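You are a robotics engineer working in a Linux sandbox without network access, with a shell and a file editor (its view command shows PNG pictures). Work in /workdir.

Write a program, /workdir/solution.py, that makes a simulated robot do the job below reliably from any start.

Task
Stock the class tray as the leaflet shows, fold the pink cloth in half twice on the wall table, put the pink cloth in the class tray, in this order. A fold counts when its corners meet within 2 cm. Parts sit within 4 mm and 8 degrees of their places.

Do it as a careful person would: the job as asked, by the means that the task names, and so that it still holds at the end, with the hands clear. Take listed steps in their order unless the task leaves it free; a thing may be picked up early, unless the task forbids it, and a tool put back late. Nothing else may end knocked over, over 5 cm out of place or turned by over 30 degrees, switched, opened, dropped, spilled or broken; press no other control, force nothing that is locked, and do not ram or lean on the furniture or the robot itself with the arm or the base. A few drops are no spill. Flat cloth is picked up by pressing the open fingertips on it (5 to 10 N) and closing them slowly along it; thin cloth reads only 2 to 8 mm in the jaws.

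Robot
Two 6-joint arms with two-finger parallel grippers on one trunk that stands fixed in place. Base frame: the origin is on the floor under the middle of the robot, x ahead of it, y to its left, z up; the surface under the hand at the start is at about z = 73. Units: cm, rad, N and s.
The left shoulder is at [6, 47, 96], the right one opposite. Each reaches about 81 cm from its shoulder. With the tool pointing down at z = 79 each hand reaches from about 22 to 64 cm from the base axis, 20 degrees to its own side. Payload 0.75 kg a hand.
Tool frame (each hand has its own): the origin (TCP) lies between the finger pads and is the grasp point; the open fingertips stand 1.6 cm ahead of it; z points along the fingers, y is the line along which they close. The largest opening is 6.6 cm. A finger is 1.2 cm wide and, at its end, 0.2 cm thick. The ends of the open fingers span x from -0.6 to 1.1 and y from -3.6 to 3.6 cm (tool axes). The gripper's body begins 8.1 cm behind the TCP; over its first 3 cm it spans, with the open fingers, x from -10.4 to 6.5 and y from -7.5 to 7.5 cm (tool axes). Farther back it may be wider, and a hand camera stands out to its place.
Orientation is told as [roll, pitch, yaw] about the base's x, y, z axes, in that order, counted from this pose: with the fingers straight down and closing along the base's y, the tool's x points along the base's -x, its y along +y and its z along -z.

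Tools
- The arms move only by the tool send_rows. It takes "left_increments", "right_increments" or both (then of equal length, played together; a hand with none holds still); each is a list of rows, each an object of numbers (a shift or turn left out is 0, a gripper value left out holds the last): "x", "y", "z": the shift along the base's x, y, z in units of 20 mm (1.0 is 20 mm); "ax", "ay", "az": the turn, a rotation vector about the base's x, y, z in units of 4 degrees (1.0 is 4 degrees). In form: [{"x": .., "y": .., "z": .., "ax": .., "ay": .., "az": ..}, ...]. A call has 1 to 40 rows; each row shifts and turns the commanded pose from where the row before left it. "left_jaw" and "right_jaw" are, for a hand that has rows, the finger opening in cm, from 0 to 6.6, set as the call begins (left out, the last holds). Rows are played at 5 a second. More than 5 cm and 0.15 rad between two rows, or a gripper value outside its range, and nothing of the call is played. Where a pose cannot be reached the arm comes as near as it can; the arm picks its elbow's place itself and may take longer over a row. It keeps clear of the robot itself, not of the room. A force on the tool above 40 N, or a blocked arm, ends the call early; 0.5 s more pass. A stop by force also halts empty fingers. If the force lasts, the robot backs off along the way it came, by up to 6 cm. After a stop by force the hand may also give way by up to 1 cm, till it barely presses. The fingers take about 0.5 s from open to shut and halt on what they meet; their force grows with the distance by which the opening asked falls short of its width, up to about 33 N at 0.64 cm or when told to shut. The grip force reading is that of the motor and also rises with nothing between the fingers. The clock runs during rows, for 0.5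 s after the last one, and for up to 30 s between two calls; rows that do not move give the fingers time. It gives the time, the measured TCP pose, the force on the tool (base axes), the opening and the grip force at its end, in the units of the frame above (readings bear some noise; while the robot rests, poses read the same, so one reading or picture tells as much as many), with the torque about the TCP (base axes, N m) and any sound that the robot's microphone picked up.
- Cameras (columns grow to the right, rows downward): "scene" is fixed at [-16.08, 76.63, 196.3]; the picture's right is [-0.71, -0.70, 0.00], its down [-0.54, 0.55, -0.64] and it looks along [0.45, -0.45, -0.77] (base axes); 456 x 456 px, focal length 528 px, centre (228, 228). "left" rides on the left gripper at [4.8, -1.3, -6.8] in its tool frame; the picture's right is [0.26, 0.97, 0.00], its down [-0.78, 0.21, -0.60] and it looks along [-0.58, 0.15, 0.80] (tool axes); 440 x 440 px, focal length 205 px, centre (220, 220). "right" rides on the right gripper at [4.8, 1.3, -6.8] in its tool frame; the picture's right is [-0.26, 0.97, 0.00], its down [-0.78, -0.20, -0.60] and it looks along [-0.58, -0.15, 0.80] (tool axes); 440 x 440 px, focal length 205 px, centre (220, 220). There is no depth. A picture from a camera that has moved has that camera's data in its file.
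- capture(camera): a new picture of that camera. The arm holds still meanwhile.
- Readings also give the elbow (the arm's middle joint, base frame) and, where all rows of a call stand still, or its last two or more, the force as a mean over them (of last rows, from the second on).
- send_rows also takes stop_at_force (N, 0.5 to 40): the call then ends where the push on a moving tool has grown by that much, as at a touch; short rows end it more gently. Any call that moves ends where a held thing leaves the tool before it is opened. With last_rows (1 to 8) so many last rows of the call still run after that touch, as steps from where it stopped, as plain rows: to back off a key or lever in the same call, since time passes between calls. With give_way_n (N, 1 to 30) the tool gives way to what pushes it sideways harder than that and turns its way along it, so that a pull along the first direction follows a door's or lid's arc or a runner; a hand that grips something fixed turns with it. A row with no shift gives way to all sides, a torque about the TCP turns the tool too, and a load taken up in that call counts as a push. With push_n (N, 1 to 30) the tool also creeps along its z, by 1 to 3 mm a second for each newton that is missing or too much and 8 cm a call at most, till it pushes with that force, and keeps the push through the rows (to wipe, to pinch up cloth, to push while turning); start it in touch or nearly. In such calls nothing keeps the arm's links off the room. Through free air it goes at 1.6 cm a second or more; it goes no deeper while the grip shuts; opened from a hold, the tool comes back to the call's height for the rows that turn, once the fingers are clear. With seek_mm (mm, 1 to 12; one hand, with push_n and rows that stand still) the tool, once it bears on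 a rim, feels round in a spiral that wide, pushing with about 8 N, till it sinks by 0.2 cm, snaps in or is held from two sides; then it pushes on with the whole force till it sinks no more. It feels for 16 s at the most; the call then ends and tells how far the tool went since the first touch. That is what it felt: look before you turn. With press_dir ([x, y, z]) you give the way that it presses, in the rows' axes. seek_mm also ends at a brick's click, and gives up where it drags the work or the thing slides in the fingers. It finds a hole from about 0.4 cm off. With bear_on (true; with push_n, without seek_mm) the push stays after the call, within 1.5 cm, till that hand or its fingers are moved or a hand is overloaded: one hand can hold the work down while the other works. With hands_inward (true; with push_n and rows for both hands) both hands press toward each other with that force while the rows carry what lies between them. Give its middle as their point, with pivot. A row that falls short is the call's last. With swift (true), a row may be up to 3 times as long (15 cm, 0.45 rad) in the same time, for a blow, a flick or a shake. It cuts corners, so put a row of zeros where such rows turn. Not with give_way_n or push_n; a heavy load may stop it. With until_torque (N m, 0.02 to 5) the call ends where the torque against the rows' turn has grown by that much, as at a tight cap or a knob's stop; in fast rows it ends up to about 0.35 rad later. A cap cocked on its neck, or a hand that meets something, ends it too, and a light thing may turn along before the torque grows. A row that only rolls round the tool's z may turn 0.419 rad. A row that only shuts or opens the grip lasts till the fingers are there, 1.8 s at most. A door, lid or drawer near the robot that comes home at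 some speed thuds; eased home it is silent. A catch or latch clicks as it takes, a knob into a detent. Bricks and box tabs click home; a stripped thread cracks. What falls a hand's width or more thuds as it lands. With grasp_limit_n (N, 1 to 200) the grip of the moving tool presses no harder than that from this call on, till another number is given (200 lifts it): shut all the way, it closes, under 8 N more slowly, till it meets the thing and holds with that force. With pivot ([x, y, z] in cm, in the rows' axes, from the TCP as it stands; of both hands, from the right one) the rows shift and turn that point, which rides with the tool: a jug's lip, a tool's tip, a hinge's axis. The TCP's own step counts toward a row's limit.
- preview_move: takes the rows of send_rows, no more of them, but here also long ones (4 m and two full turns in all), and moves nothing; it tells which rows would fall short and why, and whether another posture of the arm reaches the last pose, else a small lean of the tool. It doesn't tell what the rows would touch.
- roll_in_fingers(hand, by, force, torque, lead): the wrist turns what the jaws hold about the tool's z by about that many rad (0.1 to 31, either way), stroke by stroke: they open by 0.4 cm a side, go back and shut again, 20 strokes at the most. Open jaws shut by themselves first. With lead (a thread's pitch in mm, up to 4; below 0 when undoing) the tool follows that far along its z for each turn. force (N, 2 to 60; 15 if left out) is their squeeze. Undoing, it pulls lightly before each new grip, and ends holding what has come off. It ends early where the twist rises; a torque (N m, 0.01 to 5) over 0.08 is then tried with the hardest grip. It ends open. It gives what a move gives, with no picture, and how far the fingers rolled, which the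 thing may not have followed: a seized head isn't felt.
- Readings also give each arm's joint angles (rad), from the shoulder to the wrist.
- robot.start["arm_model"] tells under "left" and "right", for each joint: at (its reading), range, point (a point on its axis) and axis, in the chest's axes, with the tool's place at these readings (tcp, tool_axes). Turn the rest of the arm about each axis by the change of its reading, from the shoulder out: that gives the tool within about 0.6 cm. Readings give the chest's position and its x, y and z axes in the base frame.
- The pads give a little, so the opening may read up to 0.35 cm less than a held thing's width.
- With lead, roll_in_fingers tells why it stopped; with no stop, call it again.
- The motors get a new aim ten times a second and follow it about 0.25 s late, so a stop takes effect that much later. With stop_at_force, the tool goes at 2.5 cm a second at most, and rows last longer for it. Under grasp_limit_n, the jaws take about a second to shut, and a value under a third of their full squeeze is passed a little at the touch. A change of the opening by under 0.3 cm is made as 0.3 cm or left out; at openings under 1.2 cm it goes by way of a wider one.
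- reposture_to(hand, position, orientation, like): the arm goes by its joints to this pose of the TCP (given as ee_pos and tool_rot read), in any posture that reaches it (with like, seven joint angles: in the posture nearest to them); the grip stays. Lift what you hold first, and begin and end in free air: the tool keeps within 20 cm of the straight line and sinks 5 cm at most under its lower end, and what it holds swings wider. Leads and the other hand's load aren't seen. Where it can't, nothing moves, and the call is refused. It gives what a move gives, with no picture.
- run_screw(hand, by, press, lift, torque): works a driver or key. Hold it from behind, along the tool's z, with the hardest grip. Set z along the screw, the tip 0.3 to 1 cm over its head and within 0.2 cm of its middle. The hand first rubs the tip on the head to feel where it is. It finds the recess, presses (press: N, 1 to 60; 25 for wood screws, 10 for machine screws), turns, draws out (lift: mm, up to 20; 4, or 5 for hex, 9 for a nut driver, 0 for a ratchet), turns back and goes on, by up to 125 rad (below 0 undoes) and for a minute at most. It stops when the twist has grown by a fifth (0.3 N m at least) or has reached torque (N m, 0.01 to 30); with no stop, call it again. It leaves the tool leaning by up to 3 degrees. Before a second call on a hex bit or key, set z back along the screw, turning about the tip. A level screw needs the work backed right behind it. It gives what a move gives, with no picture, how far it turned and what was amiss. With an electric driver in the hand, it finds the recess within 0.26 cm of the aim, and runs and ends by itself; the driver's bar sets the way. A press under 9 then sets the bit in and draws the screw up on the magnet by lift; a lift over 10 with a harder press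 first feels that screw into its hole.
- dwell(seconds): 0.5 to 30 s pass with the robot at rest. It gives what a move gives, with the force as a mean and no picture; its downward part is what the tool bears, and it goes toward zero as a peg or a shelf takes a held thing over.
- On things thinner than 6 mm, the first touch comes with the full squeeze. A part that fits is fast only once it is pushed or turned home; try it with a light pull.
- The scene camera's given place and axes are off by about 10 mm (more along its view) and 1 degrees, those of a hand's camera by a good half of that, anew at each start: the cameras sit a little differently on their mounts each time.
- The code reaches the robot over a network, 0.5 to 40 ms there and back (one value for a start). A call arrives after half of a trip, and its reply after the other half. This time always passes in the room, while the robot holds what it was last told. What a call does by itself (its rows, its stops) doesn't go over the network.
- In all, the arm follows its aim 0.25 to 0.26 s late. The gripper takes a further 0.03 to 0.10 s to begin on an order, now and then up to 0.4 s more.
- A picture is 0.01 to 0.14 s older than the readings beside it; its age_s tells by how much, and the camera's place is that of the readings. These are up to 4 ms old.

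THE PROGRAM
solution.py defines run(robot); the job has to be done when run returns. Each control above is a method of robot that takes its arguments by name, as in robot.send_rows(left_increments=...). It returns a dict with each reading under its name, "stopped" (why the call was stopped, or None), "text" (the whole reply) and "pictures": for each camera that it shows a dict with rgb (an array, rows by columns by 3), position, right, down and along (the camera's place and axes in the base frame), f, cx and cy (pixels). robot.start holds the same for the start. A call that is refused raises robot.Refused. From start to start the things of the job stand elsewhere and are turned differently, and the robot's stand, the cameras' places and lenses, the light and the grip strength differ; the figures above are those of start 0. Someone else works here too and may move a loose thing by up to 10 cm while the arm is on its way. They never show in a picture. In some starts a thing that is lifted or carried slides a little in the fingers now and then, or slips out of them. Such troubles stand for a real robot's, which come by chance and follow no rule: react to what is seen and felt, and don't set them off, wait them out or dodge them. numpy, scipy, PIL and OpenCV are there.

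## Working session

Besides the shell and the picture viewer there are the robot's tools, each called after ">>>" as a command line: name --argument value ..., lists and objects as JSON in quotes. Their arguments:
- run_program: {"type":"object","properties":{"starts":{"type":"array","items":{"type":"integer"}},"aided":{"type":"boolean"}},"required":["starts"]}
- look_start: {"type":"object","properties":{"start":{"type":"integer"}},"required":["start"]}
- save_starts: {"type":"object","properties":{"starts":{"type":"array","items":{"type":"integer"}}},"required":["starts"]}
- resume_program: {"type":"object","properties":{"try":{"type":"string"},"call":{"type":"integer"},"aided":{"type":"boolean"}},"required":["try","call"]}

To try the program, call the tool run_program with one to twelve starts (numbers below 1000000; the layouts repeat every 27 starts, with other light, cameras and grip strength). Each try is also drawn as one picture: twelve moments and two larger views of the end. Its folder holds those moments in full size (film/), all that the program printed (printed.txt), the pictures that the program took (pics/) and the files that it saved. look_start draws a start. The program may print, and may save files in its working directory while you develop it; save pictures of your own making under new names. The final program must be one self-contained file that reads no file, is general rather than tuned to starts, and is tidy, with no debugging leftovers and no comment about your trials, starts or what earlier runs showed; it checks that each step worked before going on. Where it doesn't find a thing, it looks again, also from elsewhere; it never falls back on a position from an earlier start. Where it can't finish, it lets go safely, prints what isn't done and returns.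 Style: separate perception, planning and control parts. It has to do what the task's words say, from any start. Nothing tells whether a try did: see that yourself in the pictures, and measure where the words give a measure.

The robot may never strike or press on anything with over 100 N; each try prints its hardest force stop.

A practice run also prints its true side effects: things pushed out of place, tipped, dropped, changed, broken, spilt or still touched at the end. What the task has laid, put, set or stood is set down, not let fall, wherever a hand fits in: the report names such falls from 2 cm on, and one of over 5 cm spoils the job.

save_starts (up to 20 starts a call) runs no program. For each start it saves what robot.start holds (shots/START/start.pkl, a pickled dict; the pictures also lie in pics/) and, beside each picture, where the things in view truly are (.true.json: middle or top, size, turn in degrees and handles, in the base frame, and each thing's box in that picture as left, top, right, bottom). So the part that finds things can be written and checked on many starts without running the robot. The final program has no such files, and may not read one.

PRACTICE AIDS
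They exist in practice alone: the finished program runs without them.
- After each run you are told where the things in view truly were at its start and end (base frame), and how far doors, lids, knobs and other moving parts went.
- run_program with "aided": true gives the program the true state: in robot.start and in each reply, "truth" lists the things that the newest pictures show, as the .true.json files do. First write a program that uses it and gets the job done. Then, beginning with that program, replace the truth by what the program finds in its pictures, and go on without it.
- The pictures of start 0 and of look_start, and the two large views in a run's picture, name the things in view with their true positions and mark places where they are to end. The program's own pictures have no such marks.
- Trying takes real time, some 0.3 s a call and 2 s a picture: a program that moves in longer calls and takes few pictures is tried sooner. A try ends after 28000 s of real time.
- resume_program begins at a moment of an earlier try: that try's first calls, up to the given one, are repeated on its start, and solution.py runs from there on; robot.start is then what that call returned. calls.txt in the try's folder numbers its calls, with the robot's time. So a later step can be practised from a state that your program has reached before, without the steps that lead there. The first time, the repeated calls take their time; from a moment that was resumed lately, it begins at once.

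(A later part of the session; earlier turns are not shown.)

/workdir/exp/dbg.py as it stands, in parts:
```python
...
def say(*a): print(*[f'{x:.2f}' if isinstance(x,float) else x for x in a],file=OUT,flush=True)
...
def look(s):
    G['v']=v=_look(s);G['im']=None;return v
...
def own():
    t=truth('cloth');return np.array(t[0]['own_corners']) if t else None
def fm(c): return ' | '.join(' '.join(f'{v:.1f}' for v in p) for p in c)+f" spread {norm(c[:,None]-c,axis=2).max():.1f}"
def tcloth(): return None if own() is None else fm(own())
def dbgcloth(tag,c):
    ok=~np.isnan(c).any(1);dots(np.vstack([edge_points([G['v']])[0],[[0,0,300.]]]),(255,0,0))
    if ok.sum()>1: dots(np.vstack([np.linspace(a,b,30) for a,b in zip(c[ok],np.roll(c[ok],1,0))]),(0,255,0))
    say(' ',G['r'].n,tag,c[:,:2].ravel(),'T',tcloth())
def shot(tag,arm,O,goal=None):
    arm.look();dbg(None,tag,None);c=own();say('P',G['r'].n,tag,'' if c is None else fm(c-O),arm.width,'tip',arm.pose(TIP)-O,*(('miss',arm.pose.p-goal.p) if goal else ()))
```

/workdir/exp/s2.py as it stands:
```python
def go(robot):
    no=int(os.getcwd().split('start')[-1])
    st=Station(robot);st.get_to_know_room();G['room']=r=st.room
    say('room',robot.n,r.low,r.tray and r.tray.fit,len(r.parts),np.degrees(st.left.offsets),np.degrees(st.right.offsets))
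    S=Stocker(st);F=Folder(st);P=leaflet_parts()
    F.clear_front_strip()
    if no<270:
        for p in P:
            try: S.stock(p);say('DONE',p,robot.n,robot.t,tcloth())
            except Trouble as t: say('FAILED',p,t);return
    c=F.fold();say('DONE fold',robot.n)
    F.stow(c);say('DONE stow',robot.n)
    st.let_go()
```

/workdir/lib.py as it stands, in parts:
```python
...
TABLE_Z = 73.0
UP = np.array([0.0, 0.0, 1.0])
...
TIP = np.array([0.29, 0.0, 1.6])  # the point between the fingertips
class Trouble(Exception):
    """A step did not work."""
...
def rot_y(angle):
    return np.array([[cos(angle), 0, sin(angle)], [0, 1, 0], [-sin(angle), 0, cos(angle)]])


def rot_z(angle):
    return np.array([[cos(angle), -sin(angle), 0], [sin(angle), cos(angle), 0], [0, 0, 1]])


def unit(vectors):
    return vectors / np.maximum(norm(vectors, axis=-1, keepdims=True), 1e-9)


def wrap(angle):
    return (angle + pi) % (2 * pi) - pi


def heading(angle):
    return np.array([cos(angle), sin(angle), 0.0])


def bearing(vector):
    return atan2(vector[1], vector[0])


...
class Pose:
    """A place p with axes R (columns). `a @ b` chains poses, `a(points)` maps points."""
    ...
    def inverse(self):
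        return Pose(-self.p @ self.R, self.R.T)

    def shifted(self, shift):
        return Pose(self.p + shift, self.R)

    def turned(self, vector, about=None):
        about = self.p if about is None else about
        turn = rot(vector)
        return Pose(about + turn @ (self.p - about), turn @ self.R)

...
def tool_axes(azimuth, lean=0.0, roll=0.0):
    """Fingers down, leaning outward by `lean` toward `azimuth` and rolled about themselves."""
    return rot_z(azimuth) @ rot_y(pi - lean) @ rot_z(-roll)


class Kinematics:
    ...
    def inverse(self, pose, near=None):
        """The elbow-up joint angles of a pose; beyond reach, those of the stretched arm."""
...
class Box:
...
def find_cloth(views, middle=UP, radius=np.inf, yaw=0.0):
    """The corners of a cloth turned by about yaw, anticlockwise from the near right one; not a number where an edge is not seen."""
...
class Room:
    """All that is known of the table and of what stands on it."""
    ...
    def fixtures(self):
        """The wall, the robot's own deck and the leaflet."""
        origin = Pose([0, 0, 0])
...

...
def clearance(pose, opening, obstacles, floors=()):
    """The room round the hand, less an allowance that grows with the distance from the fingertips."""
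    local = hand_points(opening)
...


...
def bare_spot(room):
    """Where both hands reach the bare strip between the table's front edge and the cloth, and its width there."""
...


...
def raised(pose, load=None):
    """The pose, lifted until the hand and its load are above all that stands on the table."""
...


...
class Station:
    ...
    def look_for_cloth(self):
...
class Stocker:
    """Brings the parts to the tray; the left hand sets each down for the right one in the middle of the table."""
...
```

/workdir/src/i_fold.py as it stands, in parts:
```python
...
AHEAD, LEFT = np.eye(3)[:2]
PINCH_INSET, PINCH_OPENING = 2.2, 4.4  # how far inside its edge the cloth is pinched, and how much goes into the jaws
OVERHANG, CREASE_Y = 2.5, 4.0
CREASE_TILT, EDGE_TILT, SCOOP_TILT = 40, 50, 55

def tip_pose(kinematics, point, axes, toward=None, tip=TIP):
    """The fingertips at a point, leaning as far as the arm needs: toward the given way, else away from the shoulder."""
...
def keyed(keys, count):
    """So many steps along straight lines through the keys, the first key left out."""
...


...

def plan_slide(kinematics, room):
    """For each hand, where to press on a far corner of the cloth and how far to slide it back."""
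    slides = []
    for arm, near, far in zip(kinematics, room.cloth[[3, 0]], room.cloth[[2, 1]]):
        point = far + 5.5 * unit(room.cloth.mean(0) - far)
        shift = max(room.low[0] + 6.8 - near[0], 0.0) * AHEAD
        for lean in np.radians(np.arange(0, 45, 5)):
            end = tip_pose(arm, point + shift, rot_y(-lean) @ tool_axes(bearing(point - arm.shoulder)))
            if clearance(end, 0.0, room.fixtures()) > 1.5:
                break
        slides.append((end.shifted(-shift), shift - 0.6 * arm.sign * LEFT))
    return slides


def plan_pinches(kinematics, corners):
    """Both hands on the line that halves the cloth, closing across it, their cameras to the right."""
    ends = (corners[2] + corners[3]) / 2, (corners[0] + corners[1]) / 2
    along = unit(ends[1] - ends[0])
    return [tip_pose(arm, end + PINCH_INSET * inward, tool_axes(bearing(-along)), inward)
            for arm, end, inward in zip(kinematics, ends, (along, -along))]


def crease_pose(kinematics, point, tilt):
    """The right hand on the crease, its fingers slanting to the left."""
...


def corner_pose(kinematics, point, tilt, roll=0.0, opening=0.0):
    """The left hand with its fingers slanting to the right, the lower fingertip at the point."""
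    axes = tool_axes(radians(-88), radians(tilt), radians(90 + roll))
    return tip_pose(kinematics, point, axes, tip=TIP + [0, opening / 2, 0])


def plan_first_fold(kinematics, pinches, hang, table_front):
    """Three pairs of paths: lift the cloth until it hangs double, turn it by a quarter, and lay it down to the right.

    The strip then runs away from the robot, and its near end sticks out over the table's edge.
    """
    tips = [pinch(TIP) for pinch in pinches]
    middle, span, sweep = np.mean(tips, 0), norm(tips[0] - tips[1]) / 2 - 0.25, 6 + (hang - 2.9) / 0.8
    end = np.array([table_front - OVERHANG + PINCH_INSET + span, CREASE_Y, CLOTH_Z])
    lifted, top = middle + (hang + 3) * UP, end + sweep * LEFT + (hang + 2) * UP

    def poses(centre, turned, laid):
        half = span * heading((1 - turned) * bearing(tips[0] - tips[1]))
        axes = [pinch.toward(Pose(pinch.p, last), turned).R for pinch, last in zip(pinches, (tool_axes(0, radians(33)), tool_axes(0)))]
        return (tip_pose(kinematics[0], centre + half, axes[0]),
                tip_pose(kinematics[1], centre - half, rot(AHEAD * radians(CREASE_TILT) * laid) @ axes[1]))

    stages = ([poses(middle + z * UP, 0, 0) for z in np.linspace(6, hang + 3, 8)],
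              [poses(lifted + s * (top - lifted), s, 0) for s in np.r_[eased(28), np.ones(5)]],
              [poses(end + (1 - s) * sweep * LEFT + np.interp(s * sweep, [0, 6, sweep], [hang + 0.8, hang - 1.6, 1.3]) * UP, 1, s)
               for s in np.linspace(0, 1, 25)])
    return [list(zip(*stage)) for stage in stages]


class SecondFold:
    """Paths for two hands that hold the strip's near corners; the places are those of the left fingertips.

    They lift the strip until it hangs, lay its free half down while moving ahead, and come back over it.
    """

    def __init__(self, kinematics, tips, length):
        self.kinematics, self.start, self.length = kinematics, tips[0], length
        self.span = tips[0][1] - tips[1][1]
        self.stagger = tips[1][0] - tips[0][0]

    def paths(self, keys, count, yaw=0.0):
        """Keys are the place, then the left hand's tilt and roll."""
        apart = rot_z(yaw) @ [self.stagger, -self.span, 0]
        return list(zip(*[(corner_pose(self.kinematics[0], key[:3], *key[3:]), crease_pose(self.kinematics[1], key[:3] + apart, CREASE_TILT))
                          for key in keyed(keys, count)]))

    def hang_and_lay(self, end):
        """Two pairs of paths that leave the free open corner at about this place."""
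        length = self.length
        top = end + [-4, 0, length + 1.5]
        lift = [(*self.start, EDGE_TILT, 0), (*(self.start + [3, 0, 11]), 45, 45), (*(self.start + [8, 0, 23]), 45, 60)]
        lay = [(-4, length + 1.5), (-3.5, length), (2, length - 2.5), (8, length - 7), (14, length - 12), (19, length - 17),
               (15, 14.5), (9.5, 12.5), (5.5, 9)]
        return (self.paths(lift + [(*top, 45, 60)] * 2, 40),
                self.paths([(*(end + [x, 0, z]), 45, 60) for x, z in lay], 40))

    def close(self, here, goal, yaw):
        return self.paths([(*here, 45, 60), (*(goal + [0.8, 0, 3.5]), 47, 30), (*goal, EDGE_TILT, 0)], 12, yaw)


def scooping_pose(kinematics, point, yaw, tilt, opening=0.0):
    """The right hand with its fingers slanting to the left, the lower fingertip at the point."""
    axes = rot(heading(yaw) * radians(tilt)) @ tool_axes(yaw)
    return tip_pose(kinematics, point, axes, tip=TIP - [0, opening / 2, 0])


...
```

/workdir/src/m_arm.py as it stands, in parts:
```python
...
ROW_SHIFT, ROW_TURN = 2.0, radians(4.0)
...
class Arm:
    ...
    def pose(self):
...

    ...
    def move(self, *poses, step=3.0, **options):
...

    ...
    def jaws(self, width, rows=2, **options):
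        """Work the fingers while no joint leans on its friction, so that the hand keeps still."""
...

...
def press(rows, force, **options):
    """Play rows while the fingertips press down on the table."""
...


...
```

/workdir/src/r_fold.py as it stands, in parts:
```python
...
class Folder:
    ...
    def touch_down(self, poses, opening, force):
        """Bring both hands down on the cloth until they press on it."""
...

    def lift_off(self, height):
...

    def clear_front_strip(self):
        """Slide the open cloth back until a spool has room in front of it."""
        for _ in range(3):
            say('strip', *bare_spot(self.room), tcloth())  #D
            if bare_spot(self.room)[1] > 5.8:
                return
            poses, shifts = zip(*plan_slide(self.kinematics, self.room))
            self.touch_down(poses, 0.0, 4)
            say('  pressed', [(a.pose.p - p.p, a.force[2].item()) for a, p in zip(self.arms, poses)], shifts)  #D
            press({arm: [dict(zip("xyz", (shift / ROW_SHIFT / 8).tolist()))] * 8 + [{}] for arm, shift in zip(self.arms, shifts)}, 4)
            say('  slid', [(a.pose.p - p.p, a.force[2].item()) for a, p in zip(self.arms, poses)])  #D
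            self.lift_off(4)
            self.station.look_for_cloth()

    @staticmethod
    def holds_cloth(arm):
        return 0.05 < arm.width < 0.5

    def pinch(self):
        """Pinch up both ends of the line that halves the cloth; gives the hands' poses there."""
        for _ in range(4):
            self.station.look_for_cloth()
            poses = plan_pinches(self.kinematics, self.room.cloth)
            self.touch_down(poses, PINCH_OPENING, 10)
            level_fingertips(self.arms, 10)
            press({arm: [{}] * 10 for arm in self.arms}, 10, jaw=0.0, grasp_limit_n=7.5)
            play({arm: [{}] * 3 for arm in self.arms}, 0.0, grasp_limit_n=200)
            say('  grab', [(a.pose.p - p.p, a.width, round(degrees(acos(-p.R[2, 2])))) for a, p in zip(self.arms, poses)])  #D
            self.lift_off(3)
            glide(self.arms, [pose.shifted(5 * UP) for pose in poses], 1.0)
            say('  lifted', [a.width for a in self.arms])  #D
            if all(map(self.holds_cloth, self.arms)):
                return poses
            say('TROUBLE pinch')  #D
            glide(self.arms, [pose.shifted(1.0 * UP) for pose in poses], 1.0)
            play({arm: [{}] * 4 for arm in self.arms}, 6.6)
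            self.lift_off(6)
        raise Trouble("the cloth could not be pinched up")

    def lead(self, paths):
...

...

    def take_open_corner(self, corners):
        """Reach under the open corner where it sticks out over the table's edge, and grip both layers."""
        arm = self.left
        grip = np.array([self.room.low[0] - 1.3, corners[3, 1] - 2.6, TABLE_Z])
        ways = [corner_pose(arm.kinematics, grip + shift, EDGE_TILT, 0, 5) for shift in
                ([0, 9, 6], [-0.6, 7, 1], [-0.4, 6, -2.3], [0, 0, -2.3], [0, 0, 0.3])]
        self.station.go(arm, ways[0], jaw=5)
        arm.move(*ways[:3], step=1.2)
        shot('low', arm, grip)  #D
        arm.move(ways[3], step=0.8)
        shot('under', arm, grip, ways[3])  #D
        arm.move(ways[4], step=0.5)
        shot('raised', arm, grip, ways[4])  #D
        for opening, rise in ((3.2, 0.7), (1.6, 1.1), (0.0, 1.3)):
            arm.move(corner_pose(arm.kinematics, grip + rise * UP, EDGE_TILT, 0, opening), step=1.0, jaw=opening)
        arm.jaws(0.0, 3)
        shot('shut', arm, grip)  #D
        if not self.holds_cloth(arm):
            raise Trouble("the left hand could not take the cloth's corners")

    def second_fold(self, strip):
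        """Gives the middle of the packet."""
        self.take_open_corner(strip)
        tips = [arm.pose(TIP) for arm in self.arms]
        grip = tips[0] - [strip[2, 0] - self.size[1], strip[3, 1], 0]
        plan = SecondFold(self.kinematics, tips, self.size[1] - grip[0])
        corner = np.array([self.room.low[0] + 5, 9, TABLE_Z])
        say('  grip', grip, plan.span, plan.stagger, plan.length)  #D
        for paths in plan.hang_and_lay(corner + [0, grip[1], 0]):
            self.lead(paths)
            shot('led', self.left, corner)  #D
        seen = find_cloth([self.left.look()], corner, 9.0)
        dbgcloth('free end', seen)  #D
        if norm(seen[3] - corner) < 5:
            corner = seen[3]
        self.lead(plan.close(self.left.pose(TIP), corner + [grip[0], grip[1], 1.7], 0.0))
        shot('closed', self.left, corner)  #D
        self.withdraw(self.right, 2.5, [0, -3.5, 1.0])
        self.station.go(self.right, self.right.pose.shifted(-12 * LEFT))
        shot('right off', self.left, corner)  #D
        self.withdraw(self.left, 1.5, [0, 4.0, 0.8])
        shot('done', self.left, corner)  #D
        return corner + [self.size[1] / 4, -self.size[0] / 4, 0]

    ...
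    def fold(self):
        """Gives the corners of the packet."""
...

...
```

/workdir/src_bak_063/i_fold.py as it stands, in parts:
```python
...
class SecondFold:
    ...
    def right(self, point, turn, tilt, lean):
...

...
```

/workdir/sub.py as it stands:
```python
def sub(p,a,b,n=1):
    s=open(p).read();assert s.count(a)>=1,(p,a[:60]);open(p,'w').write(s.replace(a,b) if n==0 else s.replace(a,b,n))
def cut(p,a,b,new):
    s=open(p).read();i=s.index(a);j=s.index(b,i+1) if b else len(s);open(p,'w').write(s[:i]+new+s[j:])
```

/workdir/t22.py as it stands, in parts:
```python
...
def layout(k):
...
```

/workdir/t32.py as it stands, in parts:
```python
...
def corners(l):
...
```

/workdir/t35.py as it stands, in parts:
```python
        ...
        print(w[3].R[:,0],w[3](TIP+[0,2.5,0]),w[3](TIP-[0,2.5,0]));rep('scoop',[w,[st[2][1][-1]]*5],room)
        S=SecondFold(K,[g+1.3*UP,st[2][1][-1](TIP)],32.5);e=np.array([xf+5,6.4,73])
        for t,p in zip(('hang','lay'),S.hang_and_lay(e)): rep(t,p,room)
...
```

View /workdir/v/m.png

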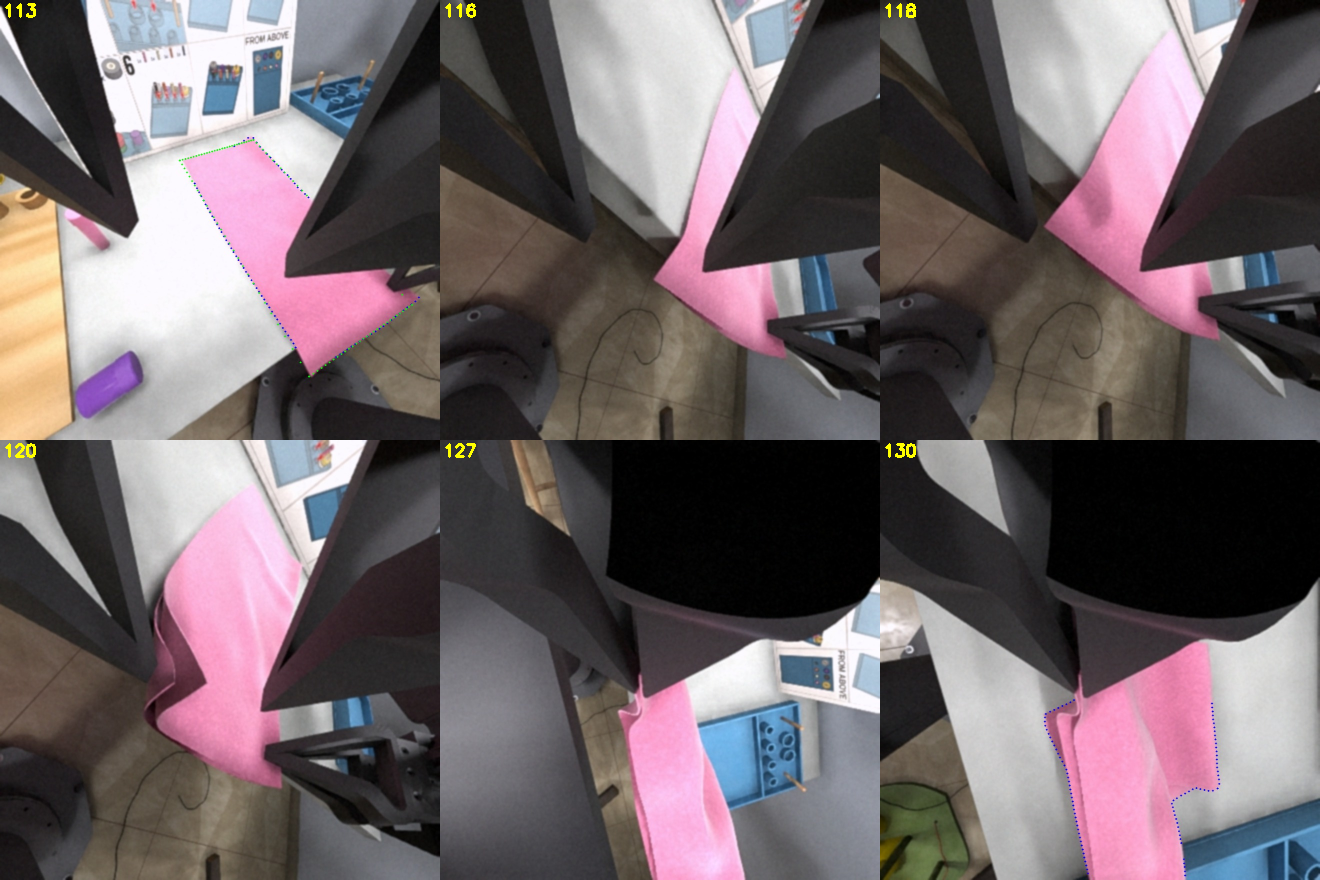

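```bash
cd /workdir; python - <<'E'
from sub import *
cut('src/i_fold.py','def plan_slide','def plan_pinches','''def plan_slide(kinematics, room, near_edge):
    """For each hand, where to press on the cloth and how to slide it, so that its near edge comes to this x."""
    slides = []
    for arm, near, far in zip(kinematics, room.cloth[[3, 0]], room.cloth[[2, 1]]):
        shift, inward = (near_edge - near[0]) * AHEAD, 3.0 * arm.sign * LEFT
        leading, trailing = (far, near) if near_edge > room.cloth[[3, 0], 0].mean() else (near, far)
        for back in np.arange(3.5, 12):
            point = leading + back * unit(trailing - leading) + inward
            farthest = point + np.maximum(shift, 0)
            ends = [tip_pose(arm, farthest, rot_y(-lean) @ tool_axes(bearing(farthest - arm.shoulder))) for lean in np.radians([0, 10, 20])]
            ends = [end for end in ends if clearance(end, 0.0, room.fixtures()) > 1.5]
            if ends and ends[0].R[2, 2] < -0.85:
                break
        slides.append((ends[0].shifted(point - farthest), shift - 0.2 * inward))
    return slides


''')
cut('src/i_fold.py','def corner_pose','def plan_first_fold','''def corner_pose(kinematics, point, tilt, roll=0.0, opening=0.0):
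    """The left hand with its fingers slanting to the right, the lower fingertip at the point."""
    axes = tool_axes(radians(-83), radians(tilt), radians(90 + roll))
    return tip_pose(kinematics, point, axes, tip=TIP + [0, opening / 2, 0])


''')
cut('src/i_fold.py','class SecondFold','def scooping_pose','''class SecondFold:
    """Paths for two hands that hold the strip's near corners.

    They lift the strip until it hangs, lay its free half down while moving ahead, and come back over it.
    A key is the place of the left fingertips, their tilt and roll, and the angle by which the held end droops.
    """

    def __init__(self, kinematics, tips, length, stagger):
        self.kinematics, self.start, self.length = kinematics, tips[0], length
        self.span, self.stagger = tips[0][1] - tips[1][1] - 0.3, stagger

    def paths(self, keys, count, yaw=0.0):
        pairs = []
        for *point, tilt, roll, droop in keyed(keys, count):
            apart = rot_z(yaw) @ rot_y(radians(droop)) @ [self.stagger, -self.span, 0]
            left = corner_pose(self.kinematics[0], np.array(point), tilt, roll)
            pairs.append((left.turned(yaw * UP, left(TIP)), crease_pose(self.kinematics[1], point + apart, CREASE_TILT)))
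        return list(zip(*pairs))

    def hang_and_lay(self, end):
        """Two pairs of paths that leave the free end at about this place, the hands above the line of the fold."""
        length = self.length
        top = (*(end + [-6, 0, length + 1.5]), 45, 60, 90)
        lift = [(*self.start, EDGE_TILT, 0, 0), (*(self.start + [2, 0, 11]), 45, 45, 60), (*(self.start + [5, 0, 23]), 45, 60, 85), top, top]
        lay = [(-5.5, length, 60), (0, length - 2.5, 65), (6, length - 7, 70), (12, length - 12, 80), (17, length - 17, 90)]
        return self.paths(lift, 40), self.paths([top] + [(*(end + [x, 0, z]), 42, roll, 90) for x, z, roll in lay], 30)

    def close(self, here, goal, yaw):
        """Over an arc down to the goal."""
        radius = self.length / 2 - 1.5
        arc = [(*(goal + radius * ((1 - cos(a)) * heading(yaw) + sin(a) * UP)), 45, degrees(a), degrees(a)) for a in np.radians([66, 44, 22])]
        return self.paths([(*here, 42, 90, 90), *arc, (*goal, EDGE_TILT, 0, 0)], 24, yaw)


''')
sub('src/i_fold.py','CREASE_TILT, EDGE_TILT, SCOOP_TILT = 40, 50, 55','CREASE_TILT, EDGE_TILT, SCOOP_TILT = 40, 50, 55')
sub('src/i_fold.py','OVERHANG, CREASE_Y = 2.5, 4.0','OVERHANG, CREASE_Y = 2.7, 4.0')
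cut('src/r_fold.py','    def clear_front_strip','    @staticmethod\n    def holds_cloth','''    def slide(self, near_edge):
        poses, shifts = zip(*plan_slide(self.kinematics, self.room, near_edge))
        self.touch_down(poses, 0.0, 4)
        say('  pressed', [(a.pose.p - p.p, a.force[2].item()) for a, p in zip(self.arms, poses)], shifts)  #D
        press({arm: [dict(zip("xyz", (shift / ROW_SHIFT / 8).tolist()))] * 8 + [{}] for arm, shift in zip(self.arms, shifts)}, 4)
        say('  slid', [(a.pose.p - p.p, a.force[2].item()) for a, p in zip(self.arms, poses)])  #D
        self.lift_off(4)
        self.station.look_for_cloth()

    def clear_front_strip(self):
        """Slide the open cloth back until a spool has room in front of it."""
        for _ in range(3):
            say('strip', *bare_spot(self.room), tcloth())  #D
            if bare_spot(self.room)[1] > 5.8:
                return
            self.slide(self.room.low[0] + 6.8)

    def draw_near(self):
        """Slide the open cloth forward where the hands could not pinch it with upright fingers."""
        self.station.look_for_cloth()
        for _ in range(2):
            leaning = any(pose.R[2, 2] > -0.997 for pose in plan_pinches(self.kinematics, self.room.cloth))
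            if leaning and self.room.cloth[[0, 3], 0].mean() > self.room.low[0] + 2:
                self.slide(self.room.low[0] + 0.7)

''')
sub('src/r_fold.py','0.05 < arm.width < 0.5','0.05 < arm.width < 1.0')
sub('src/r_fold.py','''        for _ in range(4):
            self.station.look_for_cloth()
            poses = plan_pinches(self.kinematics, self.room.cloth)
''','''        for _ in range(4):
            self.draw_near()
            poses = plan_pinches(self.kinematics, self.room.cloth)
            c0 = own()  #D
''')
sub('src/r_fold.py','''            self.lift_off(3)
''','''            self.right.look(); say('P pinch', PINCH_OPENING, None if c0 is None else (own() - c0)[[0, 3, 1, 2], 0])  #D
            self.lift_off(3)
''')
cut('src/r_fold.py','    def take_open_corner','        shot(\'closed\'','''    def take_open_corner(self, corners):
        """Reach under the open corner where it sticks out over the table's edge, and grip both layers."""
        arm = self.left
        edge = np.array([self.room.low[0], corners[3, 1], TABLE_Z])
        ways = [corner_pose(arm.kinematics, edge + place, 43, 0, 6.0) for place in
                ([-2, 6, 6], [-2.4, 4, 1], [-2.3, 2.5, -2.2], [-1.8, -0.3, -2.4], [-1.8, -1.6, -2.4])]
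        self.station.go(arm, ways[0], jaw=6.0)
        arm.move(*ways[:3], step=1.2)
        shot('low', arm, edge, ways[2])  #D
        arm.move(*ways[3:], step=0.8)
        shot('under', arm, edge, ways[4])  #D
        arm.move(corner_pose(arm.kinematics, edge + [-1.6, -1.9, -0.6], 46, 0, 6.0),
                 corner_pose(arm.kinematics, edge + [-1.3, -2.3, 0.4], EDGE_TILT, 0, 6.0),
                 corner_pose(arm.kinematics, edge + [-0.7, -2.6, 0.4], EDGE_TILT, 0, 6.0), step=0.5)
        shot('raised', arm, edge)  #D
        for opening, rise in ((3.6, 0.5), (1.6, 0.8), (0.0, 1.0)):
            arm.move(corner_pose(arm.kinematics, edge + [-0.7, -2.6, rise], EDGE_TILT, 0, opening), step=1.0, jaw=opening)
        arm.jaws(0.0, 3)
        shot('shut', arm, edge)  #D
        if not self.holds_cloth(arm):
            raise Trouble("the left hand could not take the cloth's corners")

    def second_fold(self, strip):
        """Gives the middle of the packet."""
        self.take_open_corner(strip)
        tips = [arm.pose(TIP) for arm in self.arms]
        grip = tips[0] - [strip[2, 0] - self.size[1] + 0.4, strip[3, 1] - 0.5, 0]
        plan = SecondFold(self.kinematics, tips, self.size[1] - grip[0], PINCH_INSET + 0.6 - grip[0])
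        corner, yaw = np.array([self.room.low[0] + 5, 9, TABLE_Z]), 0.0
        say('  grip', grip, plan.span, plan.stagger, plan.length)  #D
        for paths in plan.hang_and_lay(corner + [0, grip[1], 0]):
            self.lead(paths)
            shot('led', self.left, corner)  #D
        seen = find_cloth([self.left.look()], corner + [3, -4, 0], 10.0)
        dbgcloth('free end', seen)  #D
        if norm(seen[3] - corner) < 8:
            corner, yaw = seen[3], bearing(seen[3] - self.left.pose(TIP) + [0, grip[1], 0]) - pi
        say('  yaw', degrees(wrap(yaw)))  #D
        self.lead(plan.close(self.left.pose(TIP), corner + rot_z(yaw) @ [grip[0], grip[1], 1.5], wrap(yaw)))
''')
sub('exp/s2.py',"S=Stocker(st)","globals()['PINCH_OPENING']=4.4 if no%2 else 3.2\n    S=Stocker(st)")
E
python build.py exp/dbg.py exp/s2.py; cat >> t35.py <<'E'
print('slides')
for k in range(27):
    T=layout(k);g=lambda n:[t for t in T if n in t['name']]
    o=np.array(g('cloth')[0]['own_corners'])[[1,2,3,0]];xf=32.25 if k in(0,1,2,4,5,9,10,14,15,16,17,18,20,23,24,26) else 27.25
    room=Room(np.array([xf,-45,73]),np.array([xf+47.5,55,73]),None,Box(Pose([xf+34.75,5,73],rot_y(radians(15))),(-0.4,-22,0),(12,22,32)));room.cloth=o
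    s=plan_slide(K,room,xf+6.8);d=lambda s:[(p(TIP)[:2],sh[0].round(1).item(),round(degrees(acos(-p.R[2,2]))),round(min(kk.inverse(p)[4],kk.inverse(p.shifted(sh))[4],kk.inverse(raised(p))[4]).item(),2)) for kk,(p,sh) in zip(K,s)]
    room.cloth=o+[xf+6.8-o[[0,3],0].mean(),0,0];l1=[round(degrees(acos(-p.R[2,2]))) for p in plan_pinches(K,room.cloth)];s2=plan_slide(K,room,xf+.7)
    l2=[round(degrees(acos(-p.R[2,2]))) for p in plan_pinches(K,room.cloth-[6.1,0,0])]
    print(k,str(d(s)).replace('array',''),l1,[x[2:] for x in d(s2)],l2)
E
sed -i 's/S=SecondFold(K,\[g+1.3\*UP,st\[2\]\[1\]\[-1\](TIP)\],32.5)/S=SecondFold(K,[g+1.3*UP,st[2][1][-1](TIP)],32.5,1.2)/; s/w=\[corner_pose(K\[0\],g+s,EDGE_TILT,0,5) for s in .*/w=[corner_pose(K[0],g+[1.3,2.6,0]+s,43,0,6) for s in ([-2, 6, 6], [-2.4, 4, 1], [-2.3, 2.5, -2.2], [-1.8, -0.3, -2.4], [-1.8, -1.6, -2.4])];print([round(distances(room.floors(),p(hand_points(6.0))).min(),2) for p in w])/' t35.py; python t35.py | grep -vE "^   (lift|turn)|gap"
```

```text
32.25 3
   lay    q5 0.8..1.3 q4 0.67..0.92 q3 0.7 step 0.13 lean 33..42 (42) reach True clear 5.8 table 2.0
   lay    q5 -0.1..1.2 q4 0.40..1.10 q3 1.3 step 0.19 lean 42..40 (42) reach True clear 7.5 table 2.2
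[np.float64(5.93), np.float64(1.83), np.float64(0.56), np.float64(0.11), np.float64(0.11)]
[-1.  -0.1 -0. ] [30.5 15.3 70.9] [30.9 11.7 74.4]
   scoop  q5 -1.3..-0.9 q4 0.56..0.62 q3 2.1 step 0.32 lean 43..43 (43) reach True clear 5.0 table 0.5
   scoop  q5 -0.1..-0.1 q4 0.40..0.40 q3 1.3 step 0.00 lean 40..40 (40) reach True clear 7.5 table 2.2
   hang   q5 -1.2..1.7 q4 0.55..0.84 q3 2.1 step 0.18 lean 50..45 (50) reach True clear 5.7 table 2.8
   hang   q5 -0.1..0.7 q4 0.41..0.98 q3 1.2 step 0.05 lean 40..40 (40) reach True clear 7.5 table 3.1
   lay    q5 1.6..1.8 q4 0.85..0.91 q3 0.8 step 0.04 lean 45..42 (45) reach True clear 7.5 table 9.0
   lay    q5 0.3..0.7 q4 0.95..1.09 q3 0.7 step 0.06 lean 40..40 (40) reach True clear 6.2 table 9.0
   close  q5 -0.9..1.7 q4 0.53..0.88 q3 1.8 step 0.15 lean 43..50 (50) reach True clear 7.5 table 2.1
   close  q5 -0.2..0.3 q4 0.55..1.04 q3 1.2 step 0.08 lean 40..40 (40) reach True clear 7.2 table 2.5
32.25 11.4
   lay    q5 0.8..1.3 q4 0.67..0.92 q3 0.7 step 0.13 lean 33..42 (42) reach True clear 5.8 table 2.0
   lay    q5 -0.1..1.2 q4 0.40..1.10 q3 1.3 step 0.19 lean 42..40 (42) reach True clear 7.5 table 2.2
32.25 -5.7
   lay    q5 0.8..1.3 q4 0.67..0.92 q3 0.7 step 0.13 lean 33..42 (42) reach True clear 5.8 table 2.0
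   lay    q5 -0.1..1.2 q4 0.40..1.10 q3 1.3 step 0.19 lean 42..40 (42) reach True clear 7.5 table 2.2
27.25 -3.6
   lay    q5 1.0..1.2 q4 0.62..0.86 q3 0.6 step 0.06 lean 33..33 (33) reach True clear 5.8 table 2.5
   lay    q5 -0.3..1.3 q4 0.32..1.16 q3 1.5 step 0.24 lean 37..40 (40) reach True clear 2.8 table 2.2
27.25 11
   lay    q5 1.0..1.2 q4 0.62..0.86 q3 0.6 step 0.06 lean 33..33 (33) reach True clear 5.8 table 2.5
   lay    q5 -0.3..1.3 q4 0.32..1.16 q3 1.5 step 0.24 lean 37..40 (40) reach True clear 2.8 table 2.2
[np.float64(5.93), np.float64(1.83), np.float64(0.56), np.float64(0.11), np.float64(0.11)]
[-1.  -0.1 -0. ] [25.5 15.3 70.9] [25.9 11.7 74.4]
   scoop  q5 -1.5..-1.0 q4 0.56..0.67 q3 2.4 step 0.36 lean 43..43 (43) reach True clear -0.0 table 0.5
   scoop  q5 -0.3..-0.3 q4 0.32..0.32 q3 1.5 step 0.00 lean 40..40 (40) reach True clear 2.8 table 2.2
   hang   q5 -1.3..1.9 q4 0.48..0.77 q3 2.3 step 0.20 lean 50..45 (50) reach True clear 0.7 table 2.8
   hang   q5 -0.2..0.8 q4 0.33..0.90 q3 1.4 step 0.07 lean 40..40 (40) reach True clear 3.4 table 3.1
   lay    q5 1.7..1.9 q4 0.78..0.80 q3 0.8 step 0.04 lean 45..42 (45) reach True clear 7.5 table 9.0
   lay    q5 0.3..0.8 q4 0.87..0.92 q3 0.7 step 0.04 lean 40..40 (40) reach True clear 6.2 table 9.0
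   close  q5 -1.1..1.7 q4 0.47..0.76 q3 2.1 step 0.16 lean 43..50 (50) reach True clear 7.5 table 2.1
   close  q5 -0.4..0.2 q4 0.47..0.90 q3 1.4 step 0.06 lean 40..40 (40) reach True clear 7.2 table 2.5
slides
0 [(([56.7, 15.9]), 3.6, 20, 0.77), (([ 59.1, -10.5]), 4.0, 28, 0.61)] [0, 0] [(0, 0.75), (0, 0.86)] [0, 0]
1 [(([58.3, 17.1]), 2.1, 20, 0.78), (([62.8, -9. ]), 0.5, 31, 0.64)] [0, 6] [(0, 0.74), (0, 0.86)] [0, 0]
2 [(([57.1, 21.1]), 3.2, 20, 0.67), (([55.1, -5.2]), 5.1, 30, 0.5)] [0, 13] [(0, 0.65), (0, 1.0)] [0, 0]
3 [(([51.3, 17.7]), 4.0, 20, 0.61), (([55.2, -8.5]), 0.8, 20, 0.95)] [0, 0] [(0, 0.67), (0, 0.78)] [0, 0]
4 [(([55.8, 21.1]), 4.5, 20, 0.64), (([55.3, -5.3]), 4.9, 30, 0.5)] [0, 15] [(0, 0.67), (0, 0.98)] [0, 0]
5 [(([54.1, 24.5]), 6.2, 20, 0.54), (([50.9, -1.9]), 6.2, 29, 0.5)] [0, 27] [(0, 0.62), (0, 1.07)] [0, 5]
6 [(([54.1, 14.6]), 2.2, 20, 0.74), (([ 53.9, -11.7]), 2.3, 20, 0.81)] [0, 0] [(0, 0.7), (0, 0.75)] [0, 0]
7 [(([49.5, 23.7]), 5.9, 20, 0.47), (([53. , -2.6]), 5.2, 31, 0.53)] [0, 7] [(0, 0.55), (0, 0.94)] [0, 0]
8 [(([52.2, 10.7]), 4.1, 20, 0.8), (([ 53.8, -15.6]), 2.3, 20, 0.71)] [0, 0] [(0, 0.79), (0, 0.66)] [0, 0]
9 [(([54.1, 14.3]), 6.2, 20, 0.75), (([ 56.7, -12.1]), 6.5, 28, 0.6)] [0, 0] [(0, 0.78), (0, 0.82)] [0, 0]
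10 [(([60.6,  6.6]), 0.6, 30, 0.66), (([ 56.1, -19.5]), 4.0, 20, 0.68)] [17, 0] [(0, 0.9), (0, 0.72)] [0, 0]
11 [(([50.3, 22.4]), 5.0, 20, 0.51), (([55.8, -3.6]), 2.2, 28, 0.67)] [0, 5] [(0, 0.59), (0, 0.89)] [0, 0]
12 [(([52.1, 12.8]), 4.2, 20, 0.74), (([ 51.3, -13.5]), 4.8, 20, 0.71)] [0, 0] [(0, 0.72), (0, 0.72)] [0, 0]
13 [(([51.4, 10.2]), 4.9, 20, 0.79), (([ 51. , -16.1]), 5.2, 20, 0.64)] [0, 0] [(0, 0.78), (0, 0.67)] [0, 0]
14 [(([58.1, 19.6]), 2.2, 20, 0.72), (([58.9, -6.7]), 2.3, 29, 0.62)] [0, 11] [(0, 0.69), (0, 0.94)] [0, 0]
15 [(([55.5, 16.5]), 4.8, 20, 0.73), (([61.4, -9.4]), 1.6, 30, 0.65)] [0, 6] [(0, 0.77), (0, 0.84)] [0, 0]
16 [(([58.1, 19.6]), 2.2, 20, 0.72), (([58.9, -6.7]), 2.3, 29, 0.62)] [0, 11] [(0, 0.69), (0, 0.94)] [0, 0]
17 [(([56. , 15.5]), 5.2, 20, 0.76), (([ 60.5, -10.5]), 2.5, 28, 0.65)] [0, 2] [(0, 0.79), (0, 0.82)] [0, 0]
18 [(([56.5, 15.6]), 3.8, 20, 0.77), (([ 57.5, -10.8]), 5.6, 30, 0.59)] [0, 0] [(0, 0.74), (0, 0.87)] [0, 0]
19 [(([49.9, 24.2]), 5.4, 20, 0.47), (([51.7, -2.2]), 6.5, 31, 0.45)] [0, 7] [(0, 0.53), (0, 0.99)] [0, 0]
20 [(([61.5,  9.6]), 1.5, 30, 0.64), (([ 54.3, -15.9]), 6.8, 20, 0.71)] [7, 0] [(0, 0.81), (0, 0.8)] [0, 0]
21 [(([50.9, 18. ]), 5.3, 20, 0.6), (([54. , -8.3]), 2.0, 20, 0.92)] [0, 0] [(0, 0.67), (0, 0.78)] [0, 0]
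22 [(([52.7, 22. ]), 2.6, 20, 0.56), (([55.4, -4.4]), 2.8, 27, 0.67)] [0, 2] [(0, 0.57), (0, 0.91)] [0, 0]
23 [(([58.7, 24.5]), 1.6, 20, 0.64), (([55.1, -1.9]), 2.1, 29, 0.63)] [0, 26] [(0, 0.62), (0, 1.08)] [0, 5]
24 [(([58.1, 19.6]), 2.2, 20, 0.72), (([58.9, -6.7]), 2.3, 29, 0.62)] [0, 11] [(0, 0.69), (0, 0.94)] [0, 0]
25 [(([54.1,  9.6]), 2.2, 20, 0.87), (([ 53.9, -16.7]), 2.3, 20, 0.69)] [0, 0] [(0, 0.79), (0, 0.66)] [0, 0]
26 [(([53.7, 14.5]), 6.6, 20, 0.73), (([ 57.3, -11.8]), 5.8, 28, 0.62)] [0, 0] [(0, 0.79), (0, 0.82)] [0, 0]
```

>>> run_program --starts '[272,277,281,293,292]' --aided true

```text
start 272: the program ran to its end; ended at 236 s after 163 calls; force stops 0; side effects: none; picture: runs/065_start272/film.png
truly, at the start (base frame, cm): class tray middle [57.0, -24.6, 76.4], turned -87.0 degrees; ribbon spool middle [52.1, 56.9, 73.9], turned 166.0 degrees; ribbon spool middle [74.0, 44.2, 73.9], turned -91.0 degrees; ribbon spool middle [38.1, 32.3, 73.9], turned -172.0 degrees; ribbon spool middle [50.8, 49.8, 74.5], turned 129.0 degrees; ribbon spool middle [72.7, 52.5, 73.9], turned -101.0 degrees; stamen tube middle [74.0, 36.9, 76.4], turned 88.0 degrees; stamen tube middle [34.1, 54.3, 76.4], turned -94.0 degrees; stamen tube middle [52.4, 30.9, 76.4], turned -92.0 degrees; stamen tube middle [66.8, 39.8, 77.0], turned 174.0 degrees; tint pot middle [63.2, 31.4, 75.1], turned 22.0 degrees; tint pot middle [40.2, 46.0, 75.7], turned -87.0 degrees; pink cloth middle [48.8, 8.4, 73.1], its own corners [[35.8, 25.7, 73.1], [33.9, -7.5, 73.1], [61.6, -8.4, 73.1], [63.6, 23.6, 73.1]], 100% lying open; wall table top [56.0, 10.0, 73.0], turned -90.0 degrees; class tray top [51.2, -24.9, 73.5], turned -87.0 degrees; parts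 board middle [52.2, 44.5, 74.1], turned -90.0 degrees
truly, at the end (base frame, cm): class tray middle [57.0, -24.6, 76.4], turned -87.0 degrees; ribbon spool middle [52.1, 56.9, 73.9], turned 166.0 degrees; ribbon spool middle [74.0, 44.2, 73.9], turned -91.0 degrees; ribbon spool middle [38.1, 32.3, 73.9], turned -172.0 degrees; ribbon spool middle [50.8, 49.8, 74.5], turned 129.0 degrees; ribbon spool middle [72.7, 52.5, 73.9], turned -101.0 degrees; stamen tube middle [74.0, 36.9, 76.4], turned 88.0 degrees; stamen tube middle [34.1, 54.3, 76.4], turned -94.0 degrees; stamen tube middle [52.4, 30.9, 76.4], turned -92.0 degrees; stamen tube middle [66.8, 39.8, 77.0], turned 174.0 degrees; tint pot middle [63.2, 31.4, 75.1], turned 22.0 degrees; tint pot middle [40.2, 46.0, 75.7], turned -87.0 degrees; pink cloth middle [42.2, 5.3, 73.4], its own corners [[35.0, 14.6, 73.1], [34.6, 9.3, 74.0], [35.0, 9.0, 73.4], [34.3, 13.6, 73.1]], 30% lying open; wall table top [56.0, 10.0, 73.0], turned -90.0 degrees; class tray top [51.2, -24.9, 73.5], turned -87.0 degrees; parts board middle [52.2, 44.5, 74.1], turned -90.0 degrees

start 277: the program ran to its end; ended at 271 s after 187 calls; force stops 0; side effects: none; picture: runs/065_start277/film.png
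truly, at the start (base frame, cm): class tray middle [54.5, -26.6, 76.4], turned -91.0 degrees; ribbon spool middle [42.5, 40.8, 74.5], turned -165.0 degrees; ribbon spool middle [68.8, 44.6, 73.9], turned -164.0 degrees; ribbon spool middle [32.8, 49.5, 74.5], turned 48.0 degrees; ribbon spool middle [31.1, 57.0, 73.9], turned -33.0 degrees; ribbon spool middle [52.8, 47.0, 74.5], turned -5.0 degrees; stamen tube middle [53.0, 30.0, 76.4], turned -48.0 degrees; stamen tube middle [38.2, 56.5, 76.4], turned -63.0 degrees; stamen tube middle [51.9, 41.3, 77.0], turned -133.0 degrees; stamen tube middle [69.1, 54.2, 76.4], turned -60.0 degrees; tint pot middle [43.8, 56.1, 75.1], turned -10.0 degrees; tint pot middle [46.5, 31.4, 74.3], turned 5.0 degrees; pink cloth middle [42.4, 10.4, 73.1], its own corners [[28.1, 26.6, 73.1], [28.8, -6.6, 73.1], [56.5, -5.4, 73.1], [56.0, 26.7, 73.1]], 98% lying open; wall table top [51.0, 10.0, 73.0], turned -90.0 degrees; class tray top [48.8, -26.5, 73.5], turned -91.0 degrees; parts board middle [47.2, 44.5, 74.1], turned -90.0 degrees
truly, at the end (base frame, cm): class tray middle [53.4, -25.0, 76.4], turned -94.0 degrees; ribbon spool middle [42.5, 40.8, 74.5], turned -165.0 degrees; ribbon spool middle [68.8, 44.6, 73.9], turned -164.0 degrees; ribbon spool middle [32.8, 49.5, 74.5], turned 48.0 degrees; ribbon spool middle [31.1, 57.0, 73.9], turned -33.0 degrees; ribbon spool middle [52.8, 47.0, 74.5], turned -5.0 degrees; stamen tube middle [53.0, 30.0, 76.4], turned -48.0 degrees; stamen tube middle [38.2, 56.5, 76.4], turned -63.0 degrees; stamen tube middle [51.9, 41.3, 77.0], turned -133.0 degrees; stamen tube middle [69.1, 54.2, 76.4], turned -60.0 degrees; tint pot middle [43.8, 56.1, 75.1], turned -10.0 degrees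; tint pot middle [46.5, 31.4, 74.3], turned 5.0 degrees; pink cloth middle [48.8, -27.8, 74.2], its own corners [[43.5, -22.0, 73.6], [39.8, -19.6, 73.7], [39.5, -20.2, 73.6], [42.0, -23.8, 73.6]], 27% lying open; wall table top [51.0, 10.0, 73.0], turned -90.0 degrees; class tray top [47.7, -24.6, 73.5], turned -94.0 degrees; parts board middle [47.2, 44.5, 74.1], turned -90.0 degrees

start 281: the program ran to its end; ended at 209 s after 146 calls; force stops 0; side effects: none; picture: runs/065_start281/film.png
truly, at the start (base frame, cm): class tray middle [49.5, -26.5, 76.4], turned -91.0 degrees; ribbon spool middle [32.8, 58.9, 73.9], turned -67.0 degrees; ribbon spool middle [41.3, 57.9, 73.9], turned 71.0 degrees; ribbon spool middle [29.8, 48.5, 74.2], turned 97.0 degrees; ribbon spool middle [67.4, 44.4, 73.9], turned 115.0 degrees; ribbon spool middle [36.9, 45.5, 74.5], turned -173.0 degrees; stamen tube middle [56.1, 43.2, 77.0], turned -44.0 degrees; stamen tube middle [46.2, 46.2, 77.0], turned 144.0 degrees; stamen tube middle [61.6, 50.9, 77.0], turned -179.0 degrees; stamen tube middle [47.2, 30.2, 76.4], turned 177.0 degrees; tint pot middle [32.6, 31.5, 74.3], turned -171.0 degrees; tint pot middle [56.9, 56.0, 75.1], turned -115.0 degrees; pink cloth middle [44.3, 8.7, 73.1], its own corners [[29.0, 24.0, 73.1], [31.8, -9.1, 73.1], [59.3, -6.2, 73.1], [56.8, 25.8, 73.1]], 99% lying open; wall table top [51.0, 10.0, 73.0], turned -90.0 degrees; class tray top [43.7, -26.4, 73.5], turned -91.0 degrees; parts board middle [47.2, 44.5, 74.1], turned -90.0 degrees
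truly, at the end (base frame, cm): class tray middle [49.5, -26.5, 76.4], turned -91.0 degrees; ribbon spool middle [32.8, 58.9, 73.9], turned -67.0 degrees; ribbon spool middle [41.3, 57.9, 73.9], turned 71.0 degrees; ribbon spool middle [29.8, 48.5, 74.2], turned 97.0 degrees; ribbon spool middle [67.4, 44.4, 73.9], turned 115.0 degrees; ribbon spool middle [36.9, 45.5, 74.5], turned -173.0 degrees; stamen tube middle [56.1, 43.2, 77.0], turned -44.0 degrees; stamen tube middle [46.2, 46.2, 77.0], turned 144.0 degrees; stamen tube middle [61.6, 50.9, 77.0], turned -179.0 degrees; stamen tube middle [47.2, 30.2, 76.4], turned 177.0 degrees; tint pot middle [32.6, 31.5, 74.3], turned -171.0 degrees; tint pot middle [56.9, 56.0, 75.1], turned -115.0 degrees; pink cloth middle [38.2, -0.8, 73.7], its own corners [[29.9, 11.0, 73.1], [29.7, 8.5, 73.2], [38.1, -5.3, 73.1], [28.2, -9.8, 74.8]], 39% lying open; wall table top [51.0, 10.0, 73.0], turned -90.0 degrees; class tray top [43.7, -26.4, 73.5], turned -91.0 degrees; parts board middle [47.2, 44.5, 74.1], turned -90.0 degrees

start 293: the program ran to its end; ended at 244 s after 169 calls; force stops 0; side effects: none; picture: runs/065_start293/film.png
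truly, at the start (base frame, cm): class tray middle [55.7, -20.7, 76.4], turned -91.0 degrees; ribbon spool middle [69.5, 57.5, 74.3], turned 158.0 degrees; ribbon spool middle [49.0, 54.2, 74.5], turned 179.0 degrees; ribbon spool middle [42.8, 47.9, 74.5], turned 98.0 degrees; ribbon spool middle [74.3, 46.3, 73.9], turned -63.0 degrees; ribbon spool middle [35.3, 39.9, 74.2], turned -149.0 degrees; stamen tube middle [62.2, 34.5, 76.4], turned 38.0 degrees; stamen tube middle [55.9, 35.6, 76.4], turned -157.0 degrees; stamen tube middle [50.5, 36.3, 76.4], turned -178.0 degrees; stamen tube middle [57.7, 48.9, 77.0], turned 56.0 degrees; tint pot middle [38.9, 63.0, 75.1], turned -73.0 degrees; tint pot middle [43.8, 35.3, 75.1], turned -28.0 degrees; pink cloth middle [51.1, 11.5, 73.1], its own corners [[37.4, 28.2, 73.1], [36.9, -5.0, 73.1], [64.6, -4.8, 73.1], [65.2, 27.3, 73.1]], 100% lying open; wall table top [56.1, 15.0, 73.0], turned -90.0 degrees; class tray top [49.9, -20.6, 73.5], turned -91.0 degrees; parts board middle [52.9, 49.6, 74.1], turned -91.0 degrees
truly, at the end (base frame, cm): class tray middle [55.7, -20.7, 76.4], turned -91.0 degrees; ribbon spool middle [69.5, 57.5, 74.3], turned 158.0 degrees; ribbon spool middle [49.0, 54.2, 74.5], turned 179.0 degrees; ribbon spool middle [42.8, 47.9, 74.5], turned 98.0 degrees; ribbon spool middle [74.3, 46.3, 73.9], turned -63.0 degrees; ribbon spool middle [35.3, 39.9, 74.2], turned -149.0 degrees; stamen tube middle [62.2, 34.5, 76.4], turned 38.0 degrees; stamen tube middle [55.9, 35.6, 76.4], turned -157.0 degrees; stamen tube middle [50.5, 36.3, 76.4], turned -178.0 degrees; stamen tube middle [57.7, 48.9, 77.0], turned 56.0 degrees; tint pot middle [38.9, 63.0, 75.1], turned -73.0 degrees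; tint pot middle [43.8, 35.3, 75.1], turned -28.0 degrees; pink cloth middle [43.6, -0.7, 74.3], its own corners [[34.7, 6.9, 73.1], [35.7, 8.8, 73.4], [48.0, -4.8, 76.5], [33.7, -4.2, 73.1]], 30% lying open; wall table top [56.1, 15.0, 73.0], turned -90.0 degrees; class tray top [49.9, -20.6, 73.5], turned -91.0 degrees; parts board middle [52.9, 49.6, 74.1], turned -91.0 degrees

start 292: the program ran to its end; ended at 308 s after 218 calls; force stops 0; side effects: none; picture: runs/065_start292/film.png
truly, at the start (base frame, cm): class tray middle [54.3, -24.3, 76.4], turned -95.0 degrees; ribbon spool middle [35.4, 58.7, 73.9], turned -33.0 degrees; ribbon spool middle [53.8, 50.0, 74.5], turned 6.0 degrees; ribbon spool middle [53.1, 34.0, 74.3], turned 131.0 degrees; ribbon spool middle [56.6, 57.0, 73.9], turned -15.0 degrees; ribbon spool middle [70.0, 44.6, 73.9], turned 56.0 degrees; stamen tube middle [42.6, 41.8, 77.0], turned -9.0 degrees; stamen tube middle [40.9, 37.4, 77.0], turned -140.0 degrees; stamen tube middle [44.9, 57.4, 73.8], turned 178.0 degrees; stamen tube middle [28.8, 45.8, 76.4], turned 126.0 degrees; tint pot middle [70.8, 54.0, 75.1], turned -32.0 degrees; tint pot middle [43.4, 31.2, 75.1], turned -124.0 degrees; pink cloth middle [45.2, 8.9, 73.1], its own corners [[31.4, 25.5, 73.1], [31.2, -7.7, 73.1], [58.9, -7.3, 73.1], [59.2, 24.8, 73.1]], 100% lying open; wall table top [51.1, 10.0, 73.0], turned -90.0 degrees; class tray top [48.5, -23.8, 73.5], turned -95.0 degrees; parts board middle [47.2, 44.5, 74.1], turned -90.0 degrees
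truly, at the end (base frame, cm): class tray middle [54.4, -22.6, 76.4], turned -96.0 degrees; ribbon spool middle [35.4, 58.7, 73.9], turned -33.0 degrees; ribbon spool middle [53.8, 50.0, 74.5], turned 6.0 degrees; ribbon spool middle [53.1, 34.0, 74.3], turned 131.0 degrees; ribbon spool middle [56.6, 57.0, 73.9], turned -15.0 degrees; ribbon spool middle [70.0, 44.6, 73.9], turned 56.0 degrees; stamen tube middle [42.6, 41.8, 77.0], turned -9.0 degrees; stamen tube middle [40.9, 37.4, 77.0], turned -140.0 degrees; stamen tube middle [44.9, 57.4, 73.8], turned 178.0 degrees; stamen tube middle [28.8, 45.8, 76.4], turned 126.0 degrees; tint pot middle [70.8, 54.0, 75.1], turned -32.0 degrees; tint pot middle [43.4, 31.2, 75.1], turned -124.0 degrees; pink cloth middle [37.5, 6.1, 73.4], its own corners [[29.9, 12.2, 73.1], [27.8, 10.7, 73.6], [28.6, 11.0, 73.3], [29.8, 11.3, 73.2]], 25% lying open; wall table top [51.1, 10.0, 73.0], turned -90.0 degrees; class tray top [48.6, -22.0, 73.5], turned -96.0 degrees; parts board middle [47.2, 44.5, 74.1], turned -90.0 degrees
```

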